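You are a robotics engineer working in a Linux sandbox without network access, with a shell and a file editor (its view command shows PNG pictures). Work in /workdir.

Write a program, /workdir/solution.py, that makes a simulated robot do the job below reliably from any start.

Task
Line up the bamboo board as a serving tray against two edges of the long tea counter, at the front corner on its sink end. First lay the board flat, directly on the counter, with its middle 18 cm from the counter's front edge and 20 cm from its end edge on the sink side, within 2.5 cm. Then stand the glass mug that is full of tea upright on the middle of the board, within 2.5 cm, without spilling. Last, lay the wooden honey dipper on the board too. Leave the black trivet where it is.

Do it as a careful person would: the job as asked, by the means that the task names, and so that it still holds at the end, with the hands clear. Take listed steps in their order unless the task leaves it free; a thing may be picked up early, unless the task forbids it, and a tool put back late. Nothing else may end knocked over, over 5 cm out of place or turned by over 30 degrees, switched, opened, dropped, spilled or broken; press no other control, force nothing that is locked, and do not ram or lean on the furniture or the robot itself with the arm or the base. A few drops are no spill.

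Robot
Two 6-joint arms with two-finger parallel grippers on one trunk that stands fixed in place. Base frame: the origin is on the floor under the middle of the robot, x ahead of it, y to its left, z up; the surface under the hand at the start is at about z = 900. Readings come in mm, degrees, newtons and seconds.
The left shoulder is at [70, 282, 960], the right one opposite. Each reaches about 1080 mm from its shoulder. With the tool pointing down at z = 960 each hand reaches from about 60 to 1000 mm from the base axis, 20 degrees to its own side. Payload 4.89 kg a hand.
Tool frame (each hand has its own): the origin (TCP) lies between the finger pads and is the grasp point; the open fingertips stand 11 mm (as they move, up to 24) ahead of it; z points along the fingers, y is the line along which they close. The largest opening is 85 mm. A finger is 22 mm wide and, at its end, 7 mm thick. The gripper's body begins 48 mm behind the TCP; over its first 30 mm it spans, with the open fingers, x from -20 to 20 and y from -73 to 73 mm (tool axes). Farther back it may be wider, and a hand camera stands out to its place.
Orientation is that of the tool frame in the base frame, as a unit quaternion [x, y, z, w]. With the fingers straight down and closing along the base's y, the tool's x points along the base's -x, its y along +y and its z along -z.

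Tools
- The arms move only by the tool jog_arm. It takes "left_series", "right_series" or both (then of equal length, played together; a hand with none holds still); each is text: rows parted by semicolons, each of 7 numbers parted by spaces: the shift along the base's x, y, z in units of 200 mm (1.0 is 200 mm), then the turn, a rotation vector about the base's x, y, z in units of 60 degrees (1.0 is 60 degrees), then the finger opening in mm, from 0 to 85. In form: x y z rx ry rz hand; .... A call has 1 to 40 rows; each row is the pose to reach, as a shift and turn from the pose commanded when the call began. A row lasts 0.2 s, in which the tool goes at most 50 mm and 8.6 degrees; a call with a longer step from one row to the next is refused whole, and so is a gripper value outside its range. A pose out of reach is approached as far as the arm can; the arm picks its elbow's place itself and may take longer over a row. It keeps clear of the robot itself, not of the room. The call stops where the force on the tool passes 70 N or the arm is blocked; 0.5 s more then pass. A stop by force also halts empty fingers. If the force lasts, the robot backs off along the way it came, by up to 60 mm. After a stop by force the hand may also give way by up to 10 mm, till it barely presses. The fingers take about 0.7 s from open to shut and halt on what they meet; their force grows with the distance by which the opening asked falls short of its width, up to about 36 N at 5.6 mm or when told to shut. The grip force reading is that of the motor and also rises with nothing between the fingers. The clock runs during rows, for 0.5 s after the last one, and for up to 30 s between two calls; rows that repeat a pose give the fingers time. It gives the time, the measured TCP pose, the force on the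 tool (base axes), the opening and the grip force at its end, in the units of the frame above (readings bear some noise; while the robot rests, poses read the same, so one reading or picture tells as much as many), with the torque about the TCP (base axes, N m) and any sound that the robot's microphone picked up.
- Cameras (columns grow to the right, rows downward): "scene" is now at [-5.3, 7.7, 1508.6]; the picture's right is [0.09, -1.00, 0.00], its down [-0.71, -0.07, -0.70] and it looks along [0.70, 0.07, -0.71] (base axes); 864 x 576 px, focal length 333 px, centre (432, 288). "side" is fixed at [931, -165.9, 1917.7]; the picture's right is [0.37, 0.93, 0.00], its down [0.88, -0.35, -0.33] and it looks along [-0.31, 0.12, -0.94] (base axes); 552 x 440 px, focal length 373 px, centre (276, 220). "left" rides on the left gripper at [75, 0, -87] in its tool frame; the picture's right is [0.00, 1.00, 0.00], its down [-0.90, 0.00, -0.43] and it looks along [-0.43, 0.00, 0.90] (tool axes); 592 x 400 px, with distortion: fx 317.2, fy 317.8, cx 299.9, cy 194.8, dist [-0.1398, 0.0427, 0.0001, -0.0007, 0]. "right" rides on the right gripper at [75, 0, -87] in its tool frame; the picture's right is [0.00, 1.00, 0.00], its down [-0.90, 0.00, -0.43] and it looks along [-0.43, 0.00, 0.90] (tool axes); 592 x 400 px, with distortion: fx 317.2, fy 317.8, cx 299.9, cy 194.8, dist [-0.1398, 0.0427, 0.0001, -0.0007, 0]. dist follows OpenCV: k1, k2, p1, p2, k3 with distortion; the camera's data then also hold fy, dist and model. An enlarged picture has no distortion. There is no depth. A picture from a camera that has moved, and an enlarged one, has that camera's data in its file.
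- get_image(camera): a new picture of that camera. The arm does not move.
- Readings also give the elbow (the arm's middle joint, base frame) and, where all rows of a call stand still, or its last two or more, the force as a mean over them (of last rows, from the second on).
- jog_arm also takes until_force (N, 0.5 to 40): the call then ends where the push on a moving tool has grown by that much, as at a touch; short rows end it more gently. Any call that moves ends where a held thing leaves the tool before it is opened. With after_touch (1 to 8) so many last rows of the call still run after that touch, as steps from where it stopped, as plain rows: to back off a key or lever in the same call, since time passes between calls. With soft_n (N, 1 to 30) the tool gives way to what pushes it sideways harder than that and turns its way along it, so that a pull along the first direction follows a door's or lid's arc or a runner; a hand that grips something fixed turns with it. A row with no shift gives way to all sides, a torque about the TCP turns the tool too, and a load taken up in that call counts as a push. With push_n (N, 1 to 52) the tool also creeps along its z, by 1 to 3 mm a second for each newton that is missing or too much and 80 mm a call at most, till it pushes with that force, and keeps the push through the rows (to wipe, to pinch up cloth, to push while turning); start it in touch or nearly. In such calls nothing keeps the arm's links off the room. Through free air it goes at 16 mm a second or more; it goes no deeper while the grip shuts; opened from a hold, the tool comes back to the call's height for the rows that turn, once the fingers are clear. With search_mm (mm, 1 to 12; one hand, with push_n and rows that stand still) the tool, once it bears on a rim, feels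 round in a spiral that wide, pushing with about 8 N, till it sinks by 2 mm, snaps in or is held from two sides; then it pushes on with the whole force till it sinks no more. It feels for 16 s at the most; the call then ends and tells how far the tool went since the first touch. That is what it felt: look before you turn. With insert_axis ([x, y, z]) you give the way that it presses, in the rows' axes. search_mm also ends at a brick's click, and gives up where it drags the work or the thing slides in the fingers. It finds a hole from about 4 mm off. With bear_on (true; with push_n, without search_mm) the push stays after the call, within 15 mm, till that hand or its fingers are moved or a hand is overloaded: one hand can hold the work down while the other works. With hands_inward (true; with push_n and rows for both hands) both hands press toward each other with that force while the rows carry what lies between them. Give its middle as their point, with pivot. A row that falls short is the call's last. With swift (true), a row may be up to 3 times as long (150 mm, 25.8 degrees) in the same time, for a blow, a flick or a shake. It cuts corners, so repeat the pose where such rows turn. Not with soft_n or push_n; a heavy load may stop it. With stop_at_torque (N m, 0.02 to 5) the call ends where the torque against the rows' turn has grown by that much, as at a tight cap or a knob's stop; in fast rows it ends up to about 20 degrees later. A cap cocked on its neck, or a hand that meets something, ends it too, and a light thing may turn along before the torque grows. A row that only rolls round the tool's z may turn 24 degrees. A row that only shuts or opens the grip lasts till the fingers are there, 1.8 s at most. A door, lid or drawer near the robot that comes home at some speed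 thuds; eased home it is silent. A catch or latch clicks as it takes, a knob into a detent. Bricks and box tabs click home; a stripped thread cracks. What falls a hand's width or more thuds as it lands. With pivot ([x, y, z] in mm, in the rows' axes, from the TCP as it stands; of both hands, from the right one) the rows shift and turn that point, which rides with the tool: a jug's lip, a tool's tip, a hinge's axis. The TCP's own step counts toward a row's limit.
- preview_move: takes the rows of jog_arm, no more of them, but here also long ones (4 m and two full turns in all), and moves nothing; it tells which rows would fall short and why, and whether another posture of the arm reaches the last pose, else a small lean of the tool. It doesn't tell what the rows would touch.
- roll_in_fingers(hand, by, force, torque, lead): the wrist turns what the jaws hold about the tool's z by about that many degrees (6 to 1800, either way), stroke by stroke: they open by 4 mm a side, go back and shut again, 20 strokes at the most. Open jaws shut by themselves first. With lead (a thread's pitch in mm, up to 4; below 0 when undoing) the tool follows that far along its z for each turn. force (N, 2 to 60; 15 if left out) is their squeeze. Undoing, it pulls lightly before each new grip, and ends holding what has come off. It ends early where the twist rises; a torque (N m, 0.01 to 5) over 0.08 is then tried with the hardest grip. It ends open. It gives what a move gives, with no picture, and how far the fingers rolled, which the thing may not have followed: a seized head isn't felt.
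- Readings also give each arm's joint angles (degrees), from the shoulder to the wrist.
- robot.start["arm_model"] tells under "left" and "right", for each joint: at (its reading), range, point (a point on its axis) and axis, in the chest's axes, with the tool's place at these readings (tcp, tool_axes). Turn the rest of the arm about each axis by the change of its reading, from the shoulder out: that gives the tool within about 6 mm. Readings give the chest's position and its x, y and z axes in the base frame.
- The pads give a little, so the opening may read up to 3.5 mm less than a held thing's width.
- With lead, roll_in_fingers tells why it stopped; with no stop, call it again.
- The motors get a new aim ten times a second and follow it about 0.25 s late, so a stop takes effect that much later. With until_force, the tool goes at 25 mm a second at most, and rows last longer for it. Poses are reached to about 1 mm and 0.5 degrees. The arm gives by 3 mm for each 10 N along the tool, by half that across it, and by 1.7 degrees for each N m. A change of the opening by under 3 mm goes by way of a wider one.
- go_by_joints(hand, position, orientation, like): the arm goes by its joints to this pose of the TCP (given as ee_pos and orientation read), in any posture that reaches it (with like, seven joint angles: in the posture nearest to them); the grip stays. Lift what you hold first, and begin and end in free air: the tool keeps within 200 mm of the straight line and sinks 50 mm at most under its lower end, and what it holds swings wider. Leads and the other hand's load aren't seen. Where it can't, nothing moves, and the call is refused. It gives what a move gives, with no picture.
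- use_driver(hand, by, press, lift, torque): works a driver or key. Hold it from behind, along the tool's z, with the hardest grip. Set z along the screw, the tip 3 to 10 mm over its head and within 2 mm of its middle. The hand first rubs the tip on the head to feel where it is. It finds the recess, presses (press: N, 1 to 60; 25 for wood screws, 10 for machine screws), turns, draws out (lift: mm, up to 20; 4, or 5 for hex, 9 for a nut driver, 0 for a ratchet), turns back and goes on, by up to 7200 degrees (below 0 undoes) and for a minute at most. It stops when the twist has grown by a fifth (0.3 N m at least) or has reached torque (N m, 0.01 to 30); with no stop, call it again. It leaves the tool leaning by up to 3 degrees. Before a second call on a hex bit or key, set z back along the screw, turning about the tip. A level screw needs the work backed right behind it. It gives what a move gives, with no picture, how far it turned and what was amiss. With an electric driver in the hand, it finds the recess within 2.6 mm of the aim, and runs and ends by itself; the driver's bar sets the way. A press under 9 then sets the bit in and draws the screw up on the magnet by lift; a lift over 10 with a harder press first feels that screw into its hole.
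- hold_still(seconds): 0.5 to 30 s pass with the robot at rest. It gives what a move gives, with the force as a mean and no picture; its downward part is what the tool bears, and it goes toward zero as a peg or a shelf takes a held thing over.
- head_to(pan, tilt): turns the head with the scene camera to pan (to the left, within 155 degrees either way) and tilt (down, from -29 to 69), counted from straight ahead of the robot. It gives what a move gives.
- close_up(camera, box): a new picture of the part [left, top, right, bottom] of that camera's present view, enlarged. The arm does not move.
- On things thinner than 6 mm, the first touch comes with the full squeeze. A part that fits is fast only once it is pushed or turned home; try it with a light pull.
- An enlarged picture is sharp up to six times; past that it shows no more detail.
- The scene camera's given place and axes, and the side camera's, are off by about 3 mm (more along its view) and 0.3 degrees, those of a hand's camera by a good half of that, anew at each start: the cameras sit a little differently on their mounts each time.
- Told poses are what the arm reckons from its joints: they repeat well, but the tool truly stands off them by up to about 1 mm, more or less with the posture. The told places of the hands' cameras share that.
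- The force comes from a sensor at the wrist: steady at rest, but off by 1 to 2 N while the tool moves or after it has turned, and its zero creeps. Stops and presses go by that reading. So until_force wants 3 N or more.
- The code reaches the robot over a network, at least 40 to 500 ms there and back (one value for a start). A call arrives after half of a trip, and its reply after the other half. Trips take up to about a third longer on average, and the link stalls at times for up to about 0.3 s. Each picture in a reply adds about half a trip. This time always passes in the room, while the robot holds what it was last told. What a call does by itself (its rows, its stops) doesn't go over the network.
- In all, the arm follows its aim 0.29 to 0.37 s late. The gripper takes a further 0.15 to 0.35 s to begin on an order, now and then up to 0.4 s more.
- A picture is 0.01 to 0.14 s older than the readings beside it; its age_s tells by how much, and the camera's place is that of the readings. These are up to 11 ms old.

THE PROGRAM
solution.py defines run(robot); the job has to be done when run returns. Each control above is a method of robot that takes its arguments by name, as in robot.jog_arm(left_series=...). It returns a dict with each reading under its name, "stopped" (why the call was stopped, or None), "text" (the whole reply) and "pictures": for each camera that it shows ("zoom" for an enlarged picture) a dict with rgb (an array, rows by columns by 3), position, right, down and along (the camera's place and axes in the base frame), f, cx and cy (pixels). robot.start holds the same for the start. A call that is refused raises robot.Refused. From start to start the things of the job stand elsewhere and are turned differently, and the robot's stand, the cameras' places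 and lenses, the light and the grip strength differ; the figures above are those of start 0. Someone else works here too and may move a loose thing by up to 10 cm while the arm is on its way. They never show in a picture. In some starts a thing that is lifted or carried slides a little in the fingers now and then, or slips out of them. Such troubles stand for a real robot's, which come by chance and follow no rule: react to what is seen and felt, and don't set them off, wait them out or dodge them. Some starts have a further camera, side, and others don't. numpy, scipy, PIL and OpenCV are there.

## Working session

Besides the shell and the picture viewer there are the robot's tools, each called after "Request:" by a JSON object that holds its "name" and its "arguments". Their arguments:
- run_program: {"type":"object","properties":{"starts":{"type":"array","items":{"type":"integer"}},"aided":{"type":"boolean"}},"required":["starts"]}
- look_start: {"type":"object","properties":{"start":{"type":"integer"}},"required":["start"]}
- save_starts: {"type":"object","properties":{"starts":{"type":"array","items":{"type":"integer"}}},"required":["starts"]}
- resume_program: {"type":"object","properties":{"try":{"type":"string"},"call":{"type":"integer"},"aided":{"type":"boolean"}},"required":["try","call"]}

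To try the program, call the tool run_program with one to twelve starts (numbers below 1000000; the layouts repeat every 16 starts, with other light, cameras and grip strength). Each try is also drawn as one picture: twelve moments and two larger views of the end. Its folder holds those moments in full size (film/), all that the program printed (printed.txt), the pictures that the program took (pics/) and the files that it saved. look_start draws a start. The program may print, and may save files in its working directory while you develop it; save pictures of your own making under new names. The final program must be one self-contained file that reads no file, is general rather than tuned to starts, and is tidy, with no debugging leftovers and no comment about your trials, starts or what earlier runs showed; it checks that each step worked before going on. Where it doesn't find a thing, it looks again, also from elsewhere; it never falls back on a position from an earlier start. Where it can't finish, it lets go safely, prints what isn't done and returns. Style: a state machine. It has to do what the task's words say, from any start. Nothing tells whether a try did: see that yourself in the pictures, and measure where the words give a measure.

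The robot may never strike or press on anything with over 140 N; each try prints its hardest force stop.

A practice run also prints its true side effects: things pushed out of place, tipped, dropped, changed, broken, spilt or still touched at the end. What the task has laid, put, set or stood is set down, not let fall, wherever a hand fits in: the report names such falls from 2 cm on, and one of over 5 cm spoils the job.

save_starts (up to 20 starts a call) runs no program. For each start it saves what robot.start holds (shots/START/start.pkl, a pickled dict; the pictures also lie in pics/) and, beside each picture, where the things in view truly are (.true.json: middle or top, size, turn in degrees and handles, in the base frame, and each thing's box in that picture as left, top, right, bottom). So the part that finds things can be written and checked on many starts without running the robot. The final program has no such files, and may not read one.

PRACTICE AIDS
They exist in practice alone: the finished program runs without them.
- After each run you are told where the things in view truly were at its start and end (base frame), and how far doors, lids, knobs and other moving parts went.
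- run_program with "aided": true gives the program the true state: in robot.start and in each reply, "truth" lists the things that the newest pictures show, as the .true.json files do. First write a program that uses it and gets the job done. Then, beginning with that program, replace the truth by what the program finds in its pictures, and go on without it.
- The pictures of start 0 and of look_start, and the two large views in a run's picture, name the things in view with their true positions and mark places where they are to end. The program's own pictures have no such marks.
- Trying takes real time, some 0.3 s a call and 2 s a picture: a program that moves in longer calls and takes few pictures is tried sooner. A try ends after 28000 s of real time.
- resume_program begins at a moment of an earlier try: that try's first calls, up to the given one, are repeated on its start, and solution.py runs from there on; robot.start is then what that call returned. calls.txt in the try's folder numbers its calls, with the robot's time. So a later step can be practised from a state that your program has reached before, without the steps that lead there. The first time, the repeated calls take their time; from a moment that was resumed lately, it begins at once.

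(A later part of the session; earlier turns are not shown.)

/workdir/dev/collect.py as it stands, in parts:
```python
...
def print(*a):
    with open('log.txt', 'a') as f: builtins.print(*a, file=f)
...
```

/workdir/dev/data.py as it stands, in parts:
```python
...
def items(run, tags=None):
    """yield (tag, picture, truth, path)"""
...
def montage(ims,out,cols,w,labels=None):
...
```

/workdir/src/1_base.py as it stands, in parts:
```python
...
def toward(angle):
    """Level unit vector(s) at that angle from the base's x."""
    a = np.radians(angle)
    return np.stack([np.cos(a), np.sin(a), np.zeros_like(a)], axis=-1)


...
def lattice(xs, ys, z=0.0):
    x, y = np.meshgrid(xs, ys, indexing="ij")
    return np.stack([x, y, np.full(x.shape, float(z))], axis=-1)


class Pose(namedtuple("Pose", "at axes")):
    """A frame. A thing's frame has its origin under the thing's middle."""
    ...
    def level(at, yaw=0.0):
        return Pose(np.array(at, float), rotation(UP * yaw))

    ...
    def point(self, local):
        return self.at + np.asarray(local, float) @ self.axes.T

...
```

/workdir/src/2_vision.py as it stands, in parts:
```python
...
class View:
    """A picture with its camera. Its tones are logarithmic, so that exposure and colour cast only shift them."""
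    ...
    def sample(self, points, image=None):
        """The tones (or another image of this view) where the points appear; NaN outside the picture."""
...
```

```bash
cd /workdir; cat > dev/t0.py <<'E'
import sys; sys.path[:0]=['dev','.']
exec(open('src/1_base.py').read()+open('src/2_vision.py').read())
from data import *
import warnings; warnings.filterwarnings('error')
np.set_printoptions(precision=2,suppress=True,linewidth=200)
RUNS=sorted(glob.glob('runs/005_*')+glob.glob('runs/009_*'))
def truth(T):
    c=Pose.level(np.array(T['tea counter_top']['top'])+[-380,-950,0])
    t=T['bamboo board']; b=Pose.level(np.array(t['centre'])-[0,0,7.2],t['yaw']+90)
    t=T['glass mug']; m=Pose.level(np.array(t['centre'])-12*toward(t['yaw'])-[0,0,61],t['yaw'])
    t=T['honey dipper']; d=Pose.level(np.array(t['centre'])-[0,0,8],t['yaw'])
    return c,b,m,d
E
python3 - <<'E'
exec(open('dev/t0.py').read())
from collections import defaultdict
S=defaultdict(list)
for r in RUNS:
    for tag,p,T,_ in items(r,['zone0','corner','boardL','boardR','diptop','mugtop','zone3','endtop']):
        v=View(p); c,b,m,d=truth(T)
        med=lambda P: np.nanmedian(v.sample(P).reshape(-1,3),0)
        ref=med(c.point(lattice(np.arange(20,600,15),np.arange(20,900,15))))
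        S[tag,'ref'].append(ref)
        if tag in('zone0','boardL','boardR'): S[tag,'board'].append(med(b.point(lattice([-100,0,100],[-60,0,60],15)))-ref)
        if tag=='corner':
            S[tag,'front'].append(med(c.point(lattice([-8,-15],np.arange(20,200,15))))-ref); S[tag,'end'].append(med(c.point(lattice(np.arange(10,110,15),[-8,-15])))-ref)
        if tag in('zone0','diptop','zone3','endtop'):
            bg=med(d.point(lattice([-40,0,40],[-28,28],8)))
            S[tag,'head'].append(med(d.point(lattice([30,35,40],[-4,0,4],12)))-bg); S[tag,'stem'].append(med(d.point(lattice([-40,-20,0],[0],8)))-bg)
        if tag in('zone0','mugtop','zone3'): S[tag,'tea'].append(med(m.point(lattice([-15,0,15],[-15,0,15],50)))-ref)
for k,v in S.items(): print(k,np.min(v,0),np.median(v,0),np.max(v,0))
ims=[]
for r in RUNS[::2]:
    for tag,p,T,_ in items(r,['corner']):
        v=View(p); ims+=[p['rgb'],128+500*(v.tones[...,1]-np.median(v.tones[150:250,280:340,1]))]
montage(ims,'pics/a.png',4,320)
E
```

```text
('zone0', 'ref') [ 4.89 -0.07  0.28] [ 5.1  -0.03  0.41] [5.27 0.02 0.51]
('zone0', 'board') [0.11 0.15 0.14] [0.16 0.16 0.18] [0.19 0.17 0.2 ]
('zone0', 'head') [-0.21  0.11  0.03] [0.06 0.32 0.54] [0.26 0.44 0.71]
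('zone0', 'stem') [-0.35  0.02 -0.11] [0.2  0.11 0.03] [0.36 0.14 0.14]
('zone0', 'tea') [-0.79 -0.16  0.12] [-0.72 -0.11  0.19] [-0.55 -0.07  0.24]
('corner', 'ref') [ 5.19 -0.04  0.27] [5.31 0.01 0.3 ] [5.5  0.05 0.44]
('corner', 'front') [ 0.04  0.08 -0.01] [0.08 0.09 0.04] [0.13 0.12 0.13]
('corner', 'end') [ 0.06  0.08 -0.09] [ 0.11  0.09 -0.02] [0.16 0.13 0.02]
('boardL', 'ref') [ 5.18 -0.04  0.3 ] [ 5.29 -0.    0.35] [5.49 0.04 0.39]
('boardL', 'board') [ 0.07  0.14 -0.02] [0.1  0.14 0.1 ] [0.13 0.24 0.16]
('boardR', 'ref') [ 5.26 -0.04  0.2 ] [5.37 0.   0.32] [5.56 0.08 0.46]
('boardR', 'board') [ 0.01  0.08 -0.04] [0.08 0.13 0.04] [0.11 0.15 0.11]
('mugtop', 'ref') [ 5.09 -0.05  0.31] [ 5.3  -0.    0.35] [5.5  0.05 0.47]
('mugtop', 'tea') [-1.3  -0.2   0.06] [-1.23 -0.16  0.11] [-1.2  -0.13  0.14]
('diptop', 'ref') [ 5.01 -0.07  0.28] [5.24 0.   0.33] [5.52 0.09 0.38]
('diptop', 'head') [-0.26  0.31  0.31] [-0.12  0.35  0.57] [0.05 0.42 0.73]
('diptop', 'stem') [ 0.04 -0.09 -0.22] [ 0.17  0.07 -0.13] [ 0.29  0.12 -0.01]
('endtop', 'ref') [ 5.18 -0.05  0.28] [5.31 0.01 0.33] [5.43 0.04 0.42]
('endtop', 'head') [-0.34  0.   -0.03] [-0.22  0.17  0.43] [-0.02  0.27  0.61]
('endtop', 'stem') [-0.03 -0.17 -0.25] [ 0.05 -0.04 -0.15] [0.09 0.03 0.05]
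('zone3', 'ref') [ 4.89 -0.07  0.27] [ 5.1  -0.04  0.39] [5.24 0.02 0.49]
('zone3', 'head') [-0.2  -0.01 -0.17] [-0.04  0.19  0.34] [0.19 0.35 0.65]
('zone3', 'stem') [-0.32 -0.04 -0.23] [ 0.12 -0.03 -0.18] [0.19 0.02 0.11]
('zone3', 'tea') [-0.77 -0.21  0.18] [-0.69 -0.17  0.3 ] [-0.67 -0.1   0.36]Exception ignored in: <_io.FileIO name='runs/005_start16/004_zone0.pkl' mode='rb' closefd=True>
Traceback (most recent call last):
  File "/workdir/dev/data.py", line 10, in items
    p,T,_=pickle.load(open(f,'rb')); p['rgb']=cv2.imread(png)[...,::-1].copy()
ResourceWarning: unclosed file <_io.BufferedReader name='runs/005_start16/004_zone0.pkl'>
Exception ignored in: <_io.FileIO name='runs/005_start16/006_corner.pkl' mode='rb' closefd=True>
Traceback (most recent call last):
  File "/workdir/dev/data.py", line 10, in items
    p,T,_=pickle.load(open(f,'rb')); p['rgb']=cv2.imread(png)[...,::-1].copy()
ResourceWarning: unclosed file <_io.BufferedReader name='runs/005_start16/006_corner.pkl'>
Exception ignored in: <_io.FileIO name='runs/005_start16/008_boardL.pkl' mode='rb' closefd=True>
Traceback (most recent call last):
  File "/workdir/dev/data.py", line 10, in items
    p,T,_=pickle.load(open(f,'rb')); p['rgb']=cv2.imread(png)[...,::-1].copy()
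ResourceWarning: unclosed file <_io.BufferedReader name='runs/005_start16/008_boardL.pkl'>
Exception ignored in: <_io.FileIO name='runs/005_start16/009_boardR.pkl' mode='rb' closefd=True>
Traceback (most recent call last):
  File "/workdir/dev/data.py", line 10, in items
    p,T,_=pickle.load(open(f,'rb')); p['rgb']=cv2.imread(png)[...,::-1].copy()
ResourceWarning: unclosed file <_io.BufferedReader name='runs/005_start16/009_boardR.pkl'>
Exception ignored in: <_io.FileIO name='runs/005_start16/029_mugtop.pkl' mode='rb' closefd=True>
Traceback (most recent call last):
  File "/workdir/dev/data.py", line 10, in items
    p,T,_=pickle.load(open(f,'rb')); p['rgb']=cv2.imread(png)[...,::-1].copy()
ResourceWarning: unclosed file <_io.BufferedReader name='runs/005_start16/029_mugtop.pkl'>
Exception ignored in: <_io.FileIO name='runs/005_start16/048_diptop.pkl' mode='rb' closefd=True>
Traceback (most recent call last):
  File "/workdir/dev/data.py", line 10, in items
    p,T,_=pickle.load(open(f,'rb')); p['rgb']=cv2.imread(png)[...,::-1].copy()
ResourceWarning: unclosed file <_io.BufferedReader name='runs/005_start16/048_diptop.pkl'>
Exception ignored in: <_io.FileIO name='runs/005_start16/068_endtop.pkl' mode='rb' closefd=True>
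Traceback (most recent call last):
  File "/workdir/dev/data.py", line 10, in items
    p,T,_=pickle.load(open(f,'rb')); p['rgb']=cv2.imread(png)[...,::-1].copy()
ResourceWarning: unclosed file <_io.BufferedReader name='runs/005_start16/068_endtop.pkl'>
Exception ignored in: <_io.FileIO name='runs/005_start16/070_zone3.pkl' mode='rb' closefd=True>
Traceback (most recent call last):
  File "/workdir/dev/data.py", line 10, in items
    p,T,_=pickle.load(open(f,'rb')); p['rgb']=cv2.imread(png)[...,::-1].copy()
ResourceWarning: unclosed file <_io.BufferedReader name='runs/005_start16/070_zone3.pkl'>
Exception ignored in: <_io.FileIO name='runs/005_start17/004_zone0.pkl' mode='rb' closefd=True>
Traceback (most recent call last):
  File "/workdir/dev/data.py", line 10, in items
    p,T,_=pickle.load(open(f,'rb')); p['rgb']=cv2.imread(png)[...,::-1].copy()
ResourceWarning: unclosed file <_io.BufferedReader name='runs/005_start17/004_zone0.pkl'>
Exception ignored in: <_io.FileIO name='runs/005_start17/006_corner.pkl' mode='rb' closefd=True>
Traceback (most recent call last):
  File "/workdir/dev/data.py", line 10, in items
    p,T,_=pickle.load(open(f,'rb')); p['rgb']=cv2.imread(png)[...,::-1].copy()
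ResourceWarning: unclosed file <_io.BufferedReader name='runs/005_start17/006_corner.pkl'>
Exception ignored in: <_io.FileIO name='runs/005_start17/008_boardL.pkl' mode='rb' closefd=True>
Traceback (most recent call last):
  File "/workdir/dev/data.py", line 10, in items
    p,T,_=pickle.load(open(f,'rb')); p['rgb']=cv2.imread(png)[...,::-1].copy()
ResourceWarning: unclosed file <_io.BufferedReader name='runs/005_start17/008_boardL.pkl'>
Exception ignored in: <_io.FileIO name='runs/005_start17/009_boardR.pkl' mode='rb' closefd=True>
Traceback (most recent call last):
  File "/workdir/dev/data.py", line 10, in items
    p,T,_=pickle.load(open(f,'rb')); p['rgb']=cv2.imread(png)[...,::-1].copy()
ResourceWarning: unclosed file <_io.BufferedReader name='runs/005_start17/009_boardR.pkl'>
Exception ignored in: <_io.FileIO name='runs/005_start17/029_mugtop.pkl' mode='rb' closefd=True>
Traceback (most recent call last):
  File "/workdir/dev/data.py", line 10, in items
    p,T,_=pickle.load(open(f,'rb')); p['rgb']=cv2.imread(png)[...,::-1].copy()
ResourceWarning: unclosed file <_io.BufferedReader name='runs/005_start17/029_mugtop.pkl'>
Exception ignored in: <_io.FileIO name='runs/005_start17/048_diptop.pkl' mode='rb' closefd=True>
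Traceback (most recent call last):
  File "/workdir/dev/data.py", line 10, in items
    p,T,_=pickle.load(open(f,'rb')); p['rgb']=cv2.imread(png)[...,::-1].copy()
ResourceWarning: unclosed file <_io.BufferedReader name='runs/005_start17/048_diptop.pkl'>
Exception ignored in: <_io.FileIO name='runs/005_start17/068_endtop.pkl' mode='rb' closefd=True>
Traceback (most recent call last):
  File "/workdir/dev/data.py", line 10, in items
    p,T,_=pickle.load(open(f,'rb')); p['rgb']=cv2.imread(png)[...,::-1].copy()
ResourceWarning: unclosed file <_io.BufferedReader name='runs/005_start17/068_endtop.pkl'>
Exception ignored in: <_io.FileIO name='runs/005_start17/070_zone3.pkl' mode='rb' closefd=True>
Traceback (most recent call last):
  File "/workdir/dev/data.py", line 10, in items
    p,T,_=pickle.load(open(f,'rb')); p['rgb']=cv2.imread(png)[...,::-1].copy()
ResourceWarning: unclosed file <_io.BufferedReader name='runs/005_start17/070_zone3.pkl'>
Exception ignored in: <_io.FileIO name='runs/005_start18/004_zone0.pkl' mode='rb' closefd=True>
Traceback (most recent call last):
  File "/workdir/dev/data.py", line 10, in items
    p,T,_=pickle.load(open(f,'rb')); p['rgb']=cv2.imread(png)[...,::-1].copy()
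ResourceWarning: unclosed file <_io.BufferedReader name='runs/005_start18/004_zone0.pkl'>
Exception ignored in: <_io.FileIO name='runs/005_start18/006_corner.pkl' mode='rb' closefd=True>
Traceback (most recent call last):
  File "/workdir/dev/data.py", line 10, in items
    p,T,_=pickle.load(open(f,'rb')); p['rgb']=cv2.imread(png)[...,::-1].copy()
ResourceWarning: unclosed file <_io.BufferedReader name='runs/005_start18/006_corner.pkl'>
Exception ignored in: <_io.FileIO name='runs/005_start18/008_boardL.pkl' mode='rb' closefd=True>
Traceback (most recent call last):
  File "/workdir/dev/data.py", line 10, in items
    p,T,_=pickle.load(open(f,'rb')); p['rgb']=cv2.imread(png)[...,::-1].copy()
ResourceWarning: unclosed file <_io.BufferedReader name='runs/005_start18/008_boardL.pkl'>
Exception ignored in: <_io.FileIO name='runs/005_start18/009_boardR.pkl' mode='rb' closefd=True>
Traceback (most recent call last):
  File "/workdir/dev/data.py", line 10, in items
    p,T,_=pickle.load(open(f,'rb')); p['rgb']=cv2.imread(png)[...,::-1].copy()
ResourceWarning: unclosed file <_io.BufferedReader name='runs/005_start18/009_boardR.pkl'>
Exception ignored in: <_io.FileIO name='runs/005_start18/029_mugtop.pkl' mode='rb' closefd=True>
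Traceback (most recent call last):
  File "/workdir/dev/data.py", line 10, in items
    p,T,_=pickle.load(open(f,'rb')); p['rgb']=cv2.imread(png)[...,::-1].copy()
ResourceWarning: unclosed file <_io.BufferedReader name='runs/005_start18/029_mugtop.pkl'>
Exception ignored in: <_io.FileIO name='runs/005_start18/048_diptop.pkl' mode='rb' closefd=True>
Traceback (most recent call last):
  File "/workdir/dev/data.py", line 10, in items
    p,T,_=pickle.load(open(f,'rb')); p['rgb']=cv2.imread(png)[...,::-1].copy()
ResourceWarning: unclosed file <_io.BufferedReader name='runs/005_start18/048_diptop.pkl'>
Exception ignored in: <_io.FileIO name='runs/005_start18/068_endtop.pkl' mode='rb' closefd=True>
Traceback (most recent call last):
  File "/workdir/dev/data.py", line 10, in items
    p,T,_=pickle.load(open(f,'rb')); p['rgb']=cv2.imread(png)[...,::-1].copy()
ResourceWarning: unclosed file <_io.BufferedReader name='runs/005_start18/068_endtop.pkl'>
Exception ignored in: <_io.FileIO name='runs/005_start18/070_zone3.pkl' mode='rb' closefd=True>
Traceback (most recent call last):
  File "/workdir/dev/data.py", line 10, in items
    p,T,_=pickle.load(open(f,'rb')); p['rgb']=cv2.imread(png)[...,::-1].copy()
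ResourceWarning: unclosed file <_io.BufferedReader name='runs/005_start18/070_zone3.pkl'>
Exception ignored in: <_io.FileIO name='runs/005_start19/004_zone0.pkl' mode='rb' closefd=True>
Traceback (most recent call last):
  File "/workdir/dev/data.py", line 10, in items
    p,T,_=pickle.load(open(f,'rb')); p['rgb']=cv2.imread(png)[...,::-1].copy()
ResourceWarning: unclosed file <_io.BufferedReader name='runs/005_start19/004_zone0.pkl'>
Exception ignored in: <_io.FileIO name='runs/005_start19/006_corner.pkl' mode='rb' closefd=True>
Traceback (most recent call last):
  File "/workdir/dev/data.py", line 10, in items
    p,T,_=pickle.load(open(f,'rb')); p['rgb']=cv2.imread(png)[...,::-1].copy()
ResourceWarning: unclosed file <_io.BufferedReader name='runs/005_start19/006_corner.pkl'>
Exception ignored in: <_io.FileIO name='runs/005_start19/008_boardL.pkl' mode='rb' closefd=True>
Traceback (most recent call last):
  File "/workdir/dev/data.py", line 10, in items
    p,T,_=pickle.load(open(f,'rb')); p['rgb']=cv2.imread(png)[...,::-1].copy()
ResourceWarning: unclosed file <_io.BufferedReader name='runs/005_start19/008_boardL.pkl'>
Exception ignored in: <_io.FileIO name='runs/005_start19/009_boardR.pkl' mode='rb' closefd=True>
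Traceback (most recent call last):
  File "/workdir/dev/data.py", line 10, in items
    p,T,_=pickle.load(open(f,'rb')); p['rgb']=cv2.imread(png)[...,::-1].copy()
ResourceWarning: unclosed file <_io.BufferedReader name='runs/005_start19/009_boardR.pkl'>
Exception ignored in: <_io.FileIO name='runs/005_start19/029_mugtop.pkl' mode='rb' closefd=True>
Traceback (most recent call last):
  File "/workdir/dev/data.py", line 10, in items
    p,T,_=pickle.load(open(f,'rb')); p['rgb']=cv2.imread(png)[...,::-1].copy()
ResourceWarning: unclosed file <_io.BufferedReader name='runs/005_start19/029_mugtop.pkl'>
Exception ignored in: <_io.FileIO name='runs/005_start19/048_diptop.pkl' mode='rb' closefd=True>
Traceback (most recent call last):
  File "/workdir/dev/data.py", line 10, in items
    p,T,_=pickle.load(open(f,'rb')); p['rgb']=cv2.imread(png)[...,::-1].copy()
ResourceWarning: unclosed file <_io.BufferedReader name='runs/005_start19/048_diptop.pkl'>
Exception ignored in: <_io.FileIO name='runs/005_start19/068_endtop.pkl' mode='rb' closefd=True>
Traceback (most recent call last):
  File "/workdir/dev/data.py", line 10, in items
    p,T,_=pickle.load(open(f,'rb')); p['rgb']=cv2.imread(png)[...,::-1].copy()
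ResourceWarning: unclosed file <_io.BufferedReader name='runs/005_start19/068_endtop.pkl'>
Exception ignored in: <_io.FileIO name='runs/005_start19/070_zone3.pkl' mode='rb' closefd=True>
Traceback (most recent call last):
  File "/workdir/dev/data.py", line 10, in items
    p,T,_=pickle.load(open(f,'rb')); p['rgb']=cv2.imread(png)[...,::-1].copy()
ResourceWarning: unclosed file <_io.BufferedReader name='runs/005_start19/070_zone3.pkl'>
Exception ignored in: <_io.FileIO name='runs/009_start20/004_zone0.pkl' mode='rb' closefd=True>
Traceback (most recent call last):
  File "/workdir/dev/data.py", line 10, in items
    p,T,_=pickle.load(open(f,'rb')); p['rgb']=cv2.imread(png)[...,::-1].copy()
ResourceWarning: unclosed file <_io.BufferedReader name='runs/009_start20/004_zone0.pkl'>
Exception ignored in: <_io.FileIO name='runs/009_start20/006_corner.pkl' mode='rb' closefd=True>
Traceback (most recent call last):
  File "/workdir/dev/data.py", line 10, in items
    p,T,_=pickle.load(open(f,'rb')); p['rgb']=cv2.imread(png)[...,::-1].copy()
ResourceWarning: unclosed file <_io.BufferedReader name='runs/009_start20/006_corner.pkl'>
Exception ignored in: <_io.FileIO name='runs/009_start20/008_boardL.pkl' mode='rb' closefd=True>
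Traceback (most recent call last):
  File "/workdir/dev/data.py", line 10, in items
    p,T,_=pickle.load(open(f,'rb')); p['rgb']=cv2.imread(png)[...,::-1].copy()
ResourceWarning: unclosed file <_io.BufferedReader name='runs/009_start20/008_boardL.pkl'>
Exception ignored in: <_io.FileIO name='runs/009_start20/009_boardR.pkl' mode='rb' closefd=True>
Traceback (most recent call last):
  File "/workdir/dev/data.py", line 10, in items
    p,T,_=pickle.load(open(f,'rb')); p['rgb']=cv2.imread(png)[...,::-1].copy()
ResourceWarning: unclosed file <_io.BufferedReader name='runs/009_start20/009_boardR.pkl'>
Exception ignored in: <_io.FileIO name='runs/009_start20/027_mugtop.pkl' mode='rb' closefd=True>
Traceback (most recent call last):
  File "/workdir/dev/data.py", line 10, in items
    p,T,_=pickle.load(open(f,'rb')); p['rgb']=cv2.imread(png)[...,::-1].copy()
ResourceWarning: unclosed file <_io.BufferedReader name='runs/009_start20/027_mugtop.pkl'>
Exception ignored in: <_io.FileIO name='runs/009_start20/048_diptop.pkl' mode='rb' closefd=True>
Traceback (most recent call last):
  File "/workdir/dev/data.py", line 10, in items
    p,T,_=pickle.load(open(f,'rb')); p['rgb']=cv2.imread(png)[...,::-1].copy()
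ResourceWarning: unclosed file <_io.BufferedReader name='runs/009_start20/048_diptop.pkl'>
Exception ignored in: <_io.FileIO name='runs/009_start20/067_endtop.pkl' mode='rb' closefd=True>
Traceback (most recent call last):
  File "/workdir/dev/data.py", line 10, in items
    p,T,_=pickle.load(open(f,'rb')); p['rgb']=cv2.imread(png)[...,::-1].copy()
ResourceWarning: unclosed file <_io.BufferedReader name='runs/009_start20/067_endtop.pkl'>
Exception ignored in: <_io.FileIO name='runs/009_start20/069_zone3.pkl' mode='rb' closefd=True>
Traceback (most recent call last):
  File "/workdir/dev/data.py", line 10, in items
    p,T,_=pickle.load(open(f,'rb')); p['rgb']=cv2.imread(png)[...,::-1].copy()
ResourceWarning: unclosed file <_io.BufferedReader name='runs/009_start20/069_zone3.pkl'>
Exception ignored in: <_io.FileIO name='runs/009_start21/004_zone0.pkl' mode='rb' closefd=True>
< truncated lines 202-480 >
...closed file <_io.BufferedReader name='runs/009_start27/069_zone3.pkl'>
Exception ignored in: <_io.FileIO name='runs/009_start28/004_zone0.pkl' mode='rb' closefd=True>
Traceback (most recent call last):
  File "/workdir/dev/data.py", line 10, in items
    p,T,_=pickle.load(open(f,'rb')); p['rgb']=cv2.imread(png)[...,::-1].copy()
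ResourceWarning: unclosed file <_io.BufferedReader name='runs/009_start28/004_zone0.pkl'>
Exception ignored in: <_io.FileIO name='runs/009_start28/006_corner.pkl' mode='rb' closefd=True>
Traceback (most recent call last):
  File "/workdir/dev/data.py", line 10, in items
    p,T,_=pickle.load(open(f,'rb')); p['rgb']=cv2.imread(png)[...,::-1].copy()
ResourceWarning: unclosed file <_io.BufferedReader name='runs/009_start28/006_corner.pkl'>
Exception ignored in: <_io.FileIO name='runs/009_start28/008_boardL.pkl' mode='rb' closefd=True>
Traceback (most recent call last):
  File "/workdir/dev/data.py", line 10, in items
    p,T,_=pickle.load(open(f,'rb')); p['rgb']=cv2.imread(png)[...,::-1].copy()
ResourceWarning: unclosed file <_io.BufferedReader name='runs/009_start28/008_boardL.pkl'>
Exception ignored in: <_io.FileIO name='runs/009_start28/009_boardR.pkl' mode='rb' closefd=True>
Traceback (most recent call last):
  File "/workdir/dev/data.py", line 10, in items
    p,T,_=pickle.load(open(f,'rb')); p['rgb']=cv2.imread(png)[...,::-1].copy()
ResourceWarning: unclosed file <_io.BufferedReader name='runs/009_start28/009_boardR.pkl'>
Exception ignored in: <_io.FileIO name='runs/009_start28/027_mugtop.pkl' mode='rb' closefd=True>
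Traceback (most recent call last):
  File "/workdir/dev/data.py", line 10, in items
    p,T,_=pickle.load(open(f,'rb')); p['rgb']=cv2.imread(png)[...,::-1].copy()
ResourceWarning: unclosed file <_io.BufferedReader name='runs/009_start28/027_mugtop.pkl'>
Exception ignored in: <_io.FileIO name='runs/009_start28/048_diptop.pkl' mode='rb' closefd=True>
Traceback (most recent call last):
  File "/workdir/dev/data.py", line 10, in items
    p,T,_=pickle.load(open(f,'rb')); p['rgb']=cv2.imread(png)[...,::-1].copy()
ResourceWarning: unclosed file <_io.BufferedReader name='runs/009_start28/048_diptop.pkl'>
Exception ignored in: <_io.FileIO name='runs/009_start28/067_endtop.pkl' mode='rb' closefd=True>
Traceback (most recent call last):
  File "/workdir/dev/data.py", line 10, in items
    p,T,_=pickle.load(open(f,'rb')); p['rgb']=cv2.imread(png)[...,::-1].copy()
ResourceWarning: unclosed file <_io.BufferedReader name='runs/009_start28/067_endtop.pkl'>
Exception ignored in: <_io.FileIO name='runs/009_start28/069_zone3.pkl' mode='rb' closefd=True>
Traceback (most recent call last):
  File "/workdir/dev/data.py", line 10, in items
    p,T,_=pickle.load(open(f,'rb')); p['rgb']=cv2.imread(png)[...,::-1].copy()
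ResourceWarning: unclosed file <_io.BufferedReader name='runs/009_start28/069_zone3.pkl'>
Exception ignored in: <_io.FileIO name='runs/009_start29/004_zone0.pkl' mode='rb' closefd=True>
Traceback (most recent call last):
  File "/workdir/dev/data.py", line 10, in items
    p,T,_=pickle.load(open(f,'rb')); p['rgb']=cv2.imread(png)[...,::-1].copy()
ResourceWarning: unclosed file <_io.BufferedReader name='runs/009_start29/004_zone0.pkl'>
Exception ignored in: <_io.FileIO name='runs/009_start29/006_corner.pkl' mode='rb' closefd=True>
Traceback (most recent call last):
  File "/workdir/dev/data.py", line 10, in items
    p,T,_=pickle.load(open(f,'rb')); p['rgb']=cv2.imread(png)[...,::-1].copy()
ResourceWarning: unclosed file <_io.BufferedReader name='runs/009_start29/006_corner.pkl'>
Exception ignored in: <_io.FileIO name='runs/009_start29/008_boardL.pkl' mode='rb' closefd=True>
Traceback (most recent call last):
  File "/workdir/dev/data.py", line 10, in items
    p,T,_=pickle.load(open(f,'rb')); p['rgb']=cv2.imread(png)[...,::-1].copy()
ResourceWarning: unclosed file <_io.BufferedReader name='runs/009_start29/008_boardL.pkl'>
Exception ignored in: <_io.FileIO name='runs/009_start29/009_boardR.pkl' mode='rb' closefd=True>
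Traceback (most recent call last):
  File "/workdir/dev/data.py", line 10, in items
    p,T,_=pickle.load(open(f,'rb')); p['rgb']=cv2.imread(png)[...,::-1].copy()
ResourceWarning: unclosed file <_io.BufferedReader name='runs/009_start29/009_boardR.pkl'>
Exception ignored in: <_io.FileIO name='runs/009_start29/027_mugtop.pkl' mode='rb' closefd=True>
Traceback (most recent call last):
  File "/workdir/dev/data.py", line 10, in items
    p,T,_=pickle.load(open(f,'rb')); p['rgb']=cv2.imread(png)[...,::-1].copy()
ResourceWarning: unclosed file <_io.BufferedReader name='runs/009_start29/027_mugtop.pkl'>
Exception ignored in: <_io.FileIO name='runs/009_start29/048_diptop.pkl' mode='rb' closefd=True>
Traceback (most recent call last):
  File "/workdir/dev/data.py", line 10, in items
    p,T,_=pickle.load(open(f,'rb')); p['rgb']=cv2.imread(png)[...,::-1].copy()
ResourceWarning: unclosed file <_io.BufferedReader name='runs/009_start29/048_diptop.pkl'>
Exception ignored in: <_io.FileIO name='runs/009_start29/067_endtop.pkl' mode='rb' closefd=True>
Traceback (most recent call last):
  File "/workdir/dev/data.py", line 10, in items
    p,T,_=pickle.load(open(f,'rb')); p['rgb']=cv2.imread(png)[...,::-1].copy()
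ResourceWarning: unclosed file <_io.BufferedReader name='runs/009_start29/067_endtop.pkl'>
Exception ignored in: <_io.FileIO name='runs/009_start29/069_zone3.pkl' mode='rb' closefd=True>
Traceback (most recent call last):
  File "/workdir/dev/data.py", line 10, in items
    p,T,_=pickle.load(open(f,'rb')); p['rgb']=cv2.imread(png)[...,::-1].copy()
ResourceWarning: unclosed file <_io.BufferedReader name='runs/009_start29/069_zone3.pkl'>
Exception ignored in: <_io.FileIO name='runs/009_start30/004_zone0.pkl' mode='rb' closefd=True>
Traceback (most recent call last):
  File "/workdir/dev/data.py", line 10, in items
    p,T,_=pickle.load(open(f,'rb')); p['rgb']=cv2.imread(png)[...,::-1].copy()
ResourceWarning: unclosed file <_io.BufferedReader name='runs/009_start30/004_zone0.pkl'>
Exception ignored in: <_io.FileIO name='runs/009_start30/006_corner.pkl' mode='rb' closefd=True>
Traceback (most recent call last):
  File "/workdir/dev/data.py", line 10, in items
    p,T,_=pickle.load(open(f,'rb')); p['rgb']=cv2.imread(png)[...,::-1].copy()
ResourceWarning: unclosed file <_io.BufferedReader name='runs/009_start30/006_corner.pkl'>
Exception ignored in: <_io.FileIO name='runs/009_start30/008_boardL.pkl' mode='rb' closefd=True>
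Traceback (most recent call last):
  File "/workdir/dev/data.py", line 10, in items
    p,T,_=pickle.load(open(f,'rb')); p['rgb']=cv2.imread(png)[...,::-1].copy()
ResourceWarning: unclosed file <_io.BufferedReader name='runs/009_start30/008_boardL.pkl'>
Exception ignored in: <_io.FileIO name='runs/009_start30/009_boardR.pkl' mode='rb' closefd=True>
Traceback (most recent call last):
  File "/workdir/dev/data.py", line 10, in items
    p,T,_=pickle.load(open(f,'rb')); p['rgb']=cv2.imread(png)[...,::-1].copy()
ResourceWarning: unclosed file <_io.BufferedReader name='runs/009_start30/009_boardR.pkl'>
Exception ignored in: <_io.FileIO name='runs/009_start30/027_mugtop.pkl' mode='rb' closefd=True>
Traceback (most recent call last):
  File "/workdir/dev/data.py", line 10, in items
    p,T,_=pickle.load(open(f,'rb')); p['rgb']=cv2.imread(png)[...,::-1].copy()
ResourceWarning: unclosed file <_io.BufferedReader name='runs/009_start30/027_mugtop.pkl'>
Exception ignored in: <_io.FileIO name='runs/009_start30/048_diptop.pkl' mode='rb' closefd=True>
Traceback (most recent call last):
  File "/workdir/dev/data.py", line 10, in items
    p,T,_=pickle.load(open(f,'rb')); p['rgb']=cv2.imread(png)[...,::-1].copy()
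ResourceWarning: unclosed file <_io.BufferedReader name='runs/009_start30/048_diptop.pkl'>
Exception ignored in: <_io.FileIO name='runs/009_start30/067_endtop.pkl' mode='rb' closefd=True>
Traceback (most recent call last):
  File "/workdir/dev/data.py", line 10, in items
    p,T,_=pickle.load(open(f,'rb')); p['rgb']=cv2.imread(png)[...,::-1].copy()
ResourceWarning: unclosed file <_io.BufferedReader name='runs/009_start30/067_endtop.pkl'>
Exception ignored in: <_io.FileIO name='runs/009_start30/069_zone3.pkl' mode='rb' closefd=True>
Traceback (most recent call last):
  File "/workdir/dev/data.py", line 10, in items
    p,T,_=pickle.load(open(f,'rb')); p['rgb']=cv2.imread(png)[...,::-1].copy()
ResourceWarning: unclosed file <_io.BufferedReader name='runs/009_start30/069_zone3.pkl'>
Exception ignored in: <_io.FileIO name='runs/009_start31/004_zone0.pkl' mode='rb' closefd=True>
Traceback (most recent call last):
  File "/workdir/dev/data.py", line 10, in items
    p,T,_=pickle.load(open(f,'rb')); p['rgb']=cv2.imread(png)[...,::-1].copy()
ResourceWarning: unclosed file <_io.BufferedReader name='runs/009_start31/004_zone0.pkl'>
Exception ignored in: <_io.FileIO name='runs/009_start31/006_corner.pkl' mode='rb' closefd=True>
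Traceback (most recent call last):
  File "/workdir/dev/data.py", line 10, in items
    p,T,_=pickle.load(open(f,'rb')); p['rgb']=cv2.imread(png)[...,::-1].copy()
ResourceWarning: unclosed file <_io.BufferedReader name='runs/009_start31/006_corner.pkl'>
Exception ignored in: <_io.FileIO name='runs/009_start31/008_boardL.pkl' mode='rb' closefd=True>
Traceback (most recent call last):
  File "/workdir/dev/data.py", line 10, in items
    p,T,_=pickle.load(open(f,'rb')); p['rgb']=cv2.imread(png)[...,::-1].copy()
ResourceWarning: unclosed file <_io.BufferedReader name='runs/009_start31/008_boardL.pkl'>
Exception ignored in: <_io.FileIO name='runs/009_start31/009_boardR.pkl' mode='rb' closefd=True>
Traceback (most recent call last):
  File "/workdir/dev/data.py", line 10, in items
    p,T,_=pickle.load(open(f,'rb')); p['rgb']=cv2.imread(png)[...,::-1].copy()
ResourceWarning: unclosed file <_io.BufferedReader name='runs/009_start31/009_boardR.pkl'>
Exception ignored in: <_io.FileIO name='runs/009_start31/027_mugtop.pkl' mode='rb' closefd=True>
Traceback (most recent call last):
  File "/workdir/dev/data.py", line 10, in items
    p,T,_=pickle.load(open(f,'rb')); p['rgb']=cv2.imread(png)[...,::-1].copy()
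ResourceWarning: unclosed file <_io.BufferedReader name='runs/009_start31/027_mugtop.pkl'>
Exception ignored in: <_io.FileIO name='runs/009_start31/048_diptop.pkl' mode='rb' closefd=True>
Traceback (most recent call last):
  File "/workdir/dev/data.py", line 10, in items
    p,T,_=pickle.load(open(f,'rb')); p['rgb']=cv2.imread(png)[...,::-1].copy()
ResourceWarning: unclosed file <_io.BufferedReader name='runs/009_start31/048_diptop.pkl'>
Exception ignored in: <_io.FileIO name='runs/009_start31/067_endtop.pkl' mode='rb' closefd=True>
Traceback (most recent call last):
  File "/workdir/dev/data.py", line 10, in items
    p,T,_=pickle.load(open(f,'rb')); p['rgb']=cv2.imread(png)[...,::-1].copy()
ResourceWarning: unclosed file <_io.BufferedReader name='runs/009_start31/067_endtop.pkl'>
Exception ignored in: <_io.FileIO name='runs/009_start31/069_zone3.pkl' mode='rb' closefd=True>
Traceback (most recent call last):
  File "/workdir/dev/data.py", line 10, in items
    p,T,_=pickle.load(open(f,'rb')); p['rgb']=cv2.imread(png)[...,::-1].copy()
ResourceWarning: unclosed file <_io.BufferedReader name='runs/009_start31/069_zone3.pkl'>
Exception ignored in: <_io.FileIO name='runs/005_start16/006_corner.pkl' mode='rb' closefd=True>
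Traceback (most recent call last):
  File "/workdir/dev/data.py", line 10, in items
    p,T,_=pickle.load(open(f,'rb')); p['rgb']=cv2.imread(png)[...,::-1].copy()
ResourceWarning: unclosed file <_io.BufferedReader name='runs/005_start16/006_corner.pkl'>
Exception ignored in: <_io.FileIO name='runs/005_start18/006_corner.pkl' mode='rb' closefd=True>
Traceback (most recent call last):
  File "/workdir/dev/data.py", line 10, in items
    p,T,_=pickle.load(open(f,'rb')); p['rgb']=cv2.imread(png)[...,::-1].copy()
ResourceWarning: unclosed file <_io.BufferedReader name='runs/005_start18/006_corner.pkl'>
Exception ignored in: <_io.FileIO name='runs/009_start20/006_corner.pkl' mode='rb' closefd=True>
Traceback (most recent call last):
  File "/workdir/dev/data.py", line 10, in items
    p,T,_=pickle.load(open(f,'rb')); p['rgb']=cv2.imread(png)[...,::-1].copy()
ResourceWarning: unclosed file <_io.BufferedReader name='runs/009_start20/006_corner.pkl'>
Exception ignored in: <_io.FileIO name='runs/009_start22/006_corner.pkl' mode='rb' closefd=True>
Traceback (most recent call last):
  File "/workdir/dev/data.py", line 10, in items
    p,T,_=pickle.load(open(f,'rb')); p['rgb']=cv2.imread(png)[...,::-1].copy()
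ResourceWarning: unclosed file <_io.BufferedReader name='runs/009_start22/006_corner.pkl'>
Exception ignored in: <_io.FileIO name='runs/009_start24/006_corner.pkl' mode='rb' closefd=True>
Traceback (most recent call last):
  File "/workdir/dev/data.py", line 10, in items
    p,T,_=pickle.load(open(f,'rb')); p['rgb']=cv2.imread(png)[...,::-1].copy()
ResourceWarning: unclosed file <_io.BufferedReader name='runs/009_start24/006_corner.pkl'>
Exception ignored in: <_io.FileIO name='runs/009_start26/006_corner.pkl' mode='rb' closefd=True>
Traceback (most recent call last):
  File "/workdir/dev/data.py", line 10, in items
    p,T,_=pickle.load(open(f,'rb')); p['rgb']=cv2.imread(png)[...,::-1].copy()
ResourceWarning: unclosed file <_io.BufferedReader name='runs/009_start26/006_corner.pkl'>
Exception ignored in: <_io.FileIO name='runs/009_start28/006_corner.pkl' mode='rb' closefd=True>
Traceback (most recent call last):
  File "/workdir/dev/data.py", line 10, in items
    p,T,_=pickle.load(open(f,'rb')); p['rgb']=cv2.imread(png)[...,::-1].copy()
ResourceWarning: unclosed file <_io.BufferedReader name='runs/009_start28/006_corner.pkl'>
Exception ignored in: <_io.FileIO name='runs/009_start30/006_corner.pkl' mode='rb' closefd=True>
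Traceback (most recent call last):
  File "/workdir/dev/data.py", line 10, in items
    p,T,_=pickle.load(open(f,'rb')); p['rgb']=cv2.imread(png)[...,::-1].copy()
ResourceWarning: unclosed file <_io.BufferedReader name='runs/009_start30/006_corner.pkl'>
```

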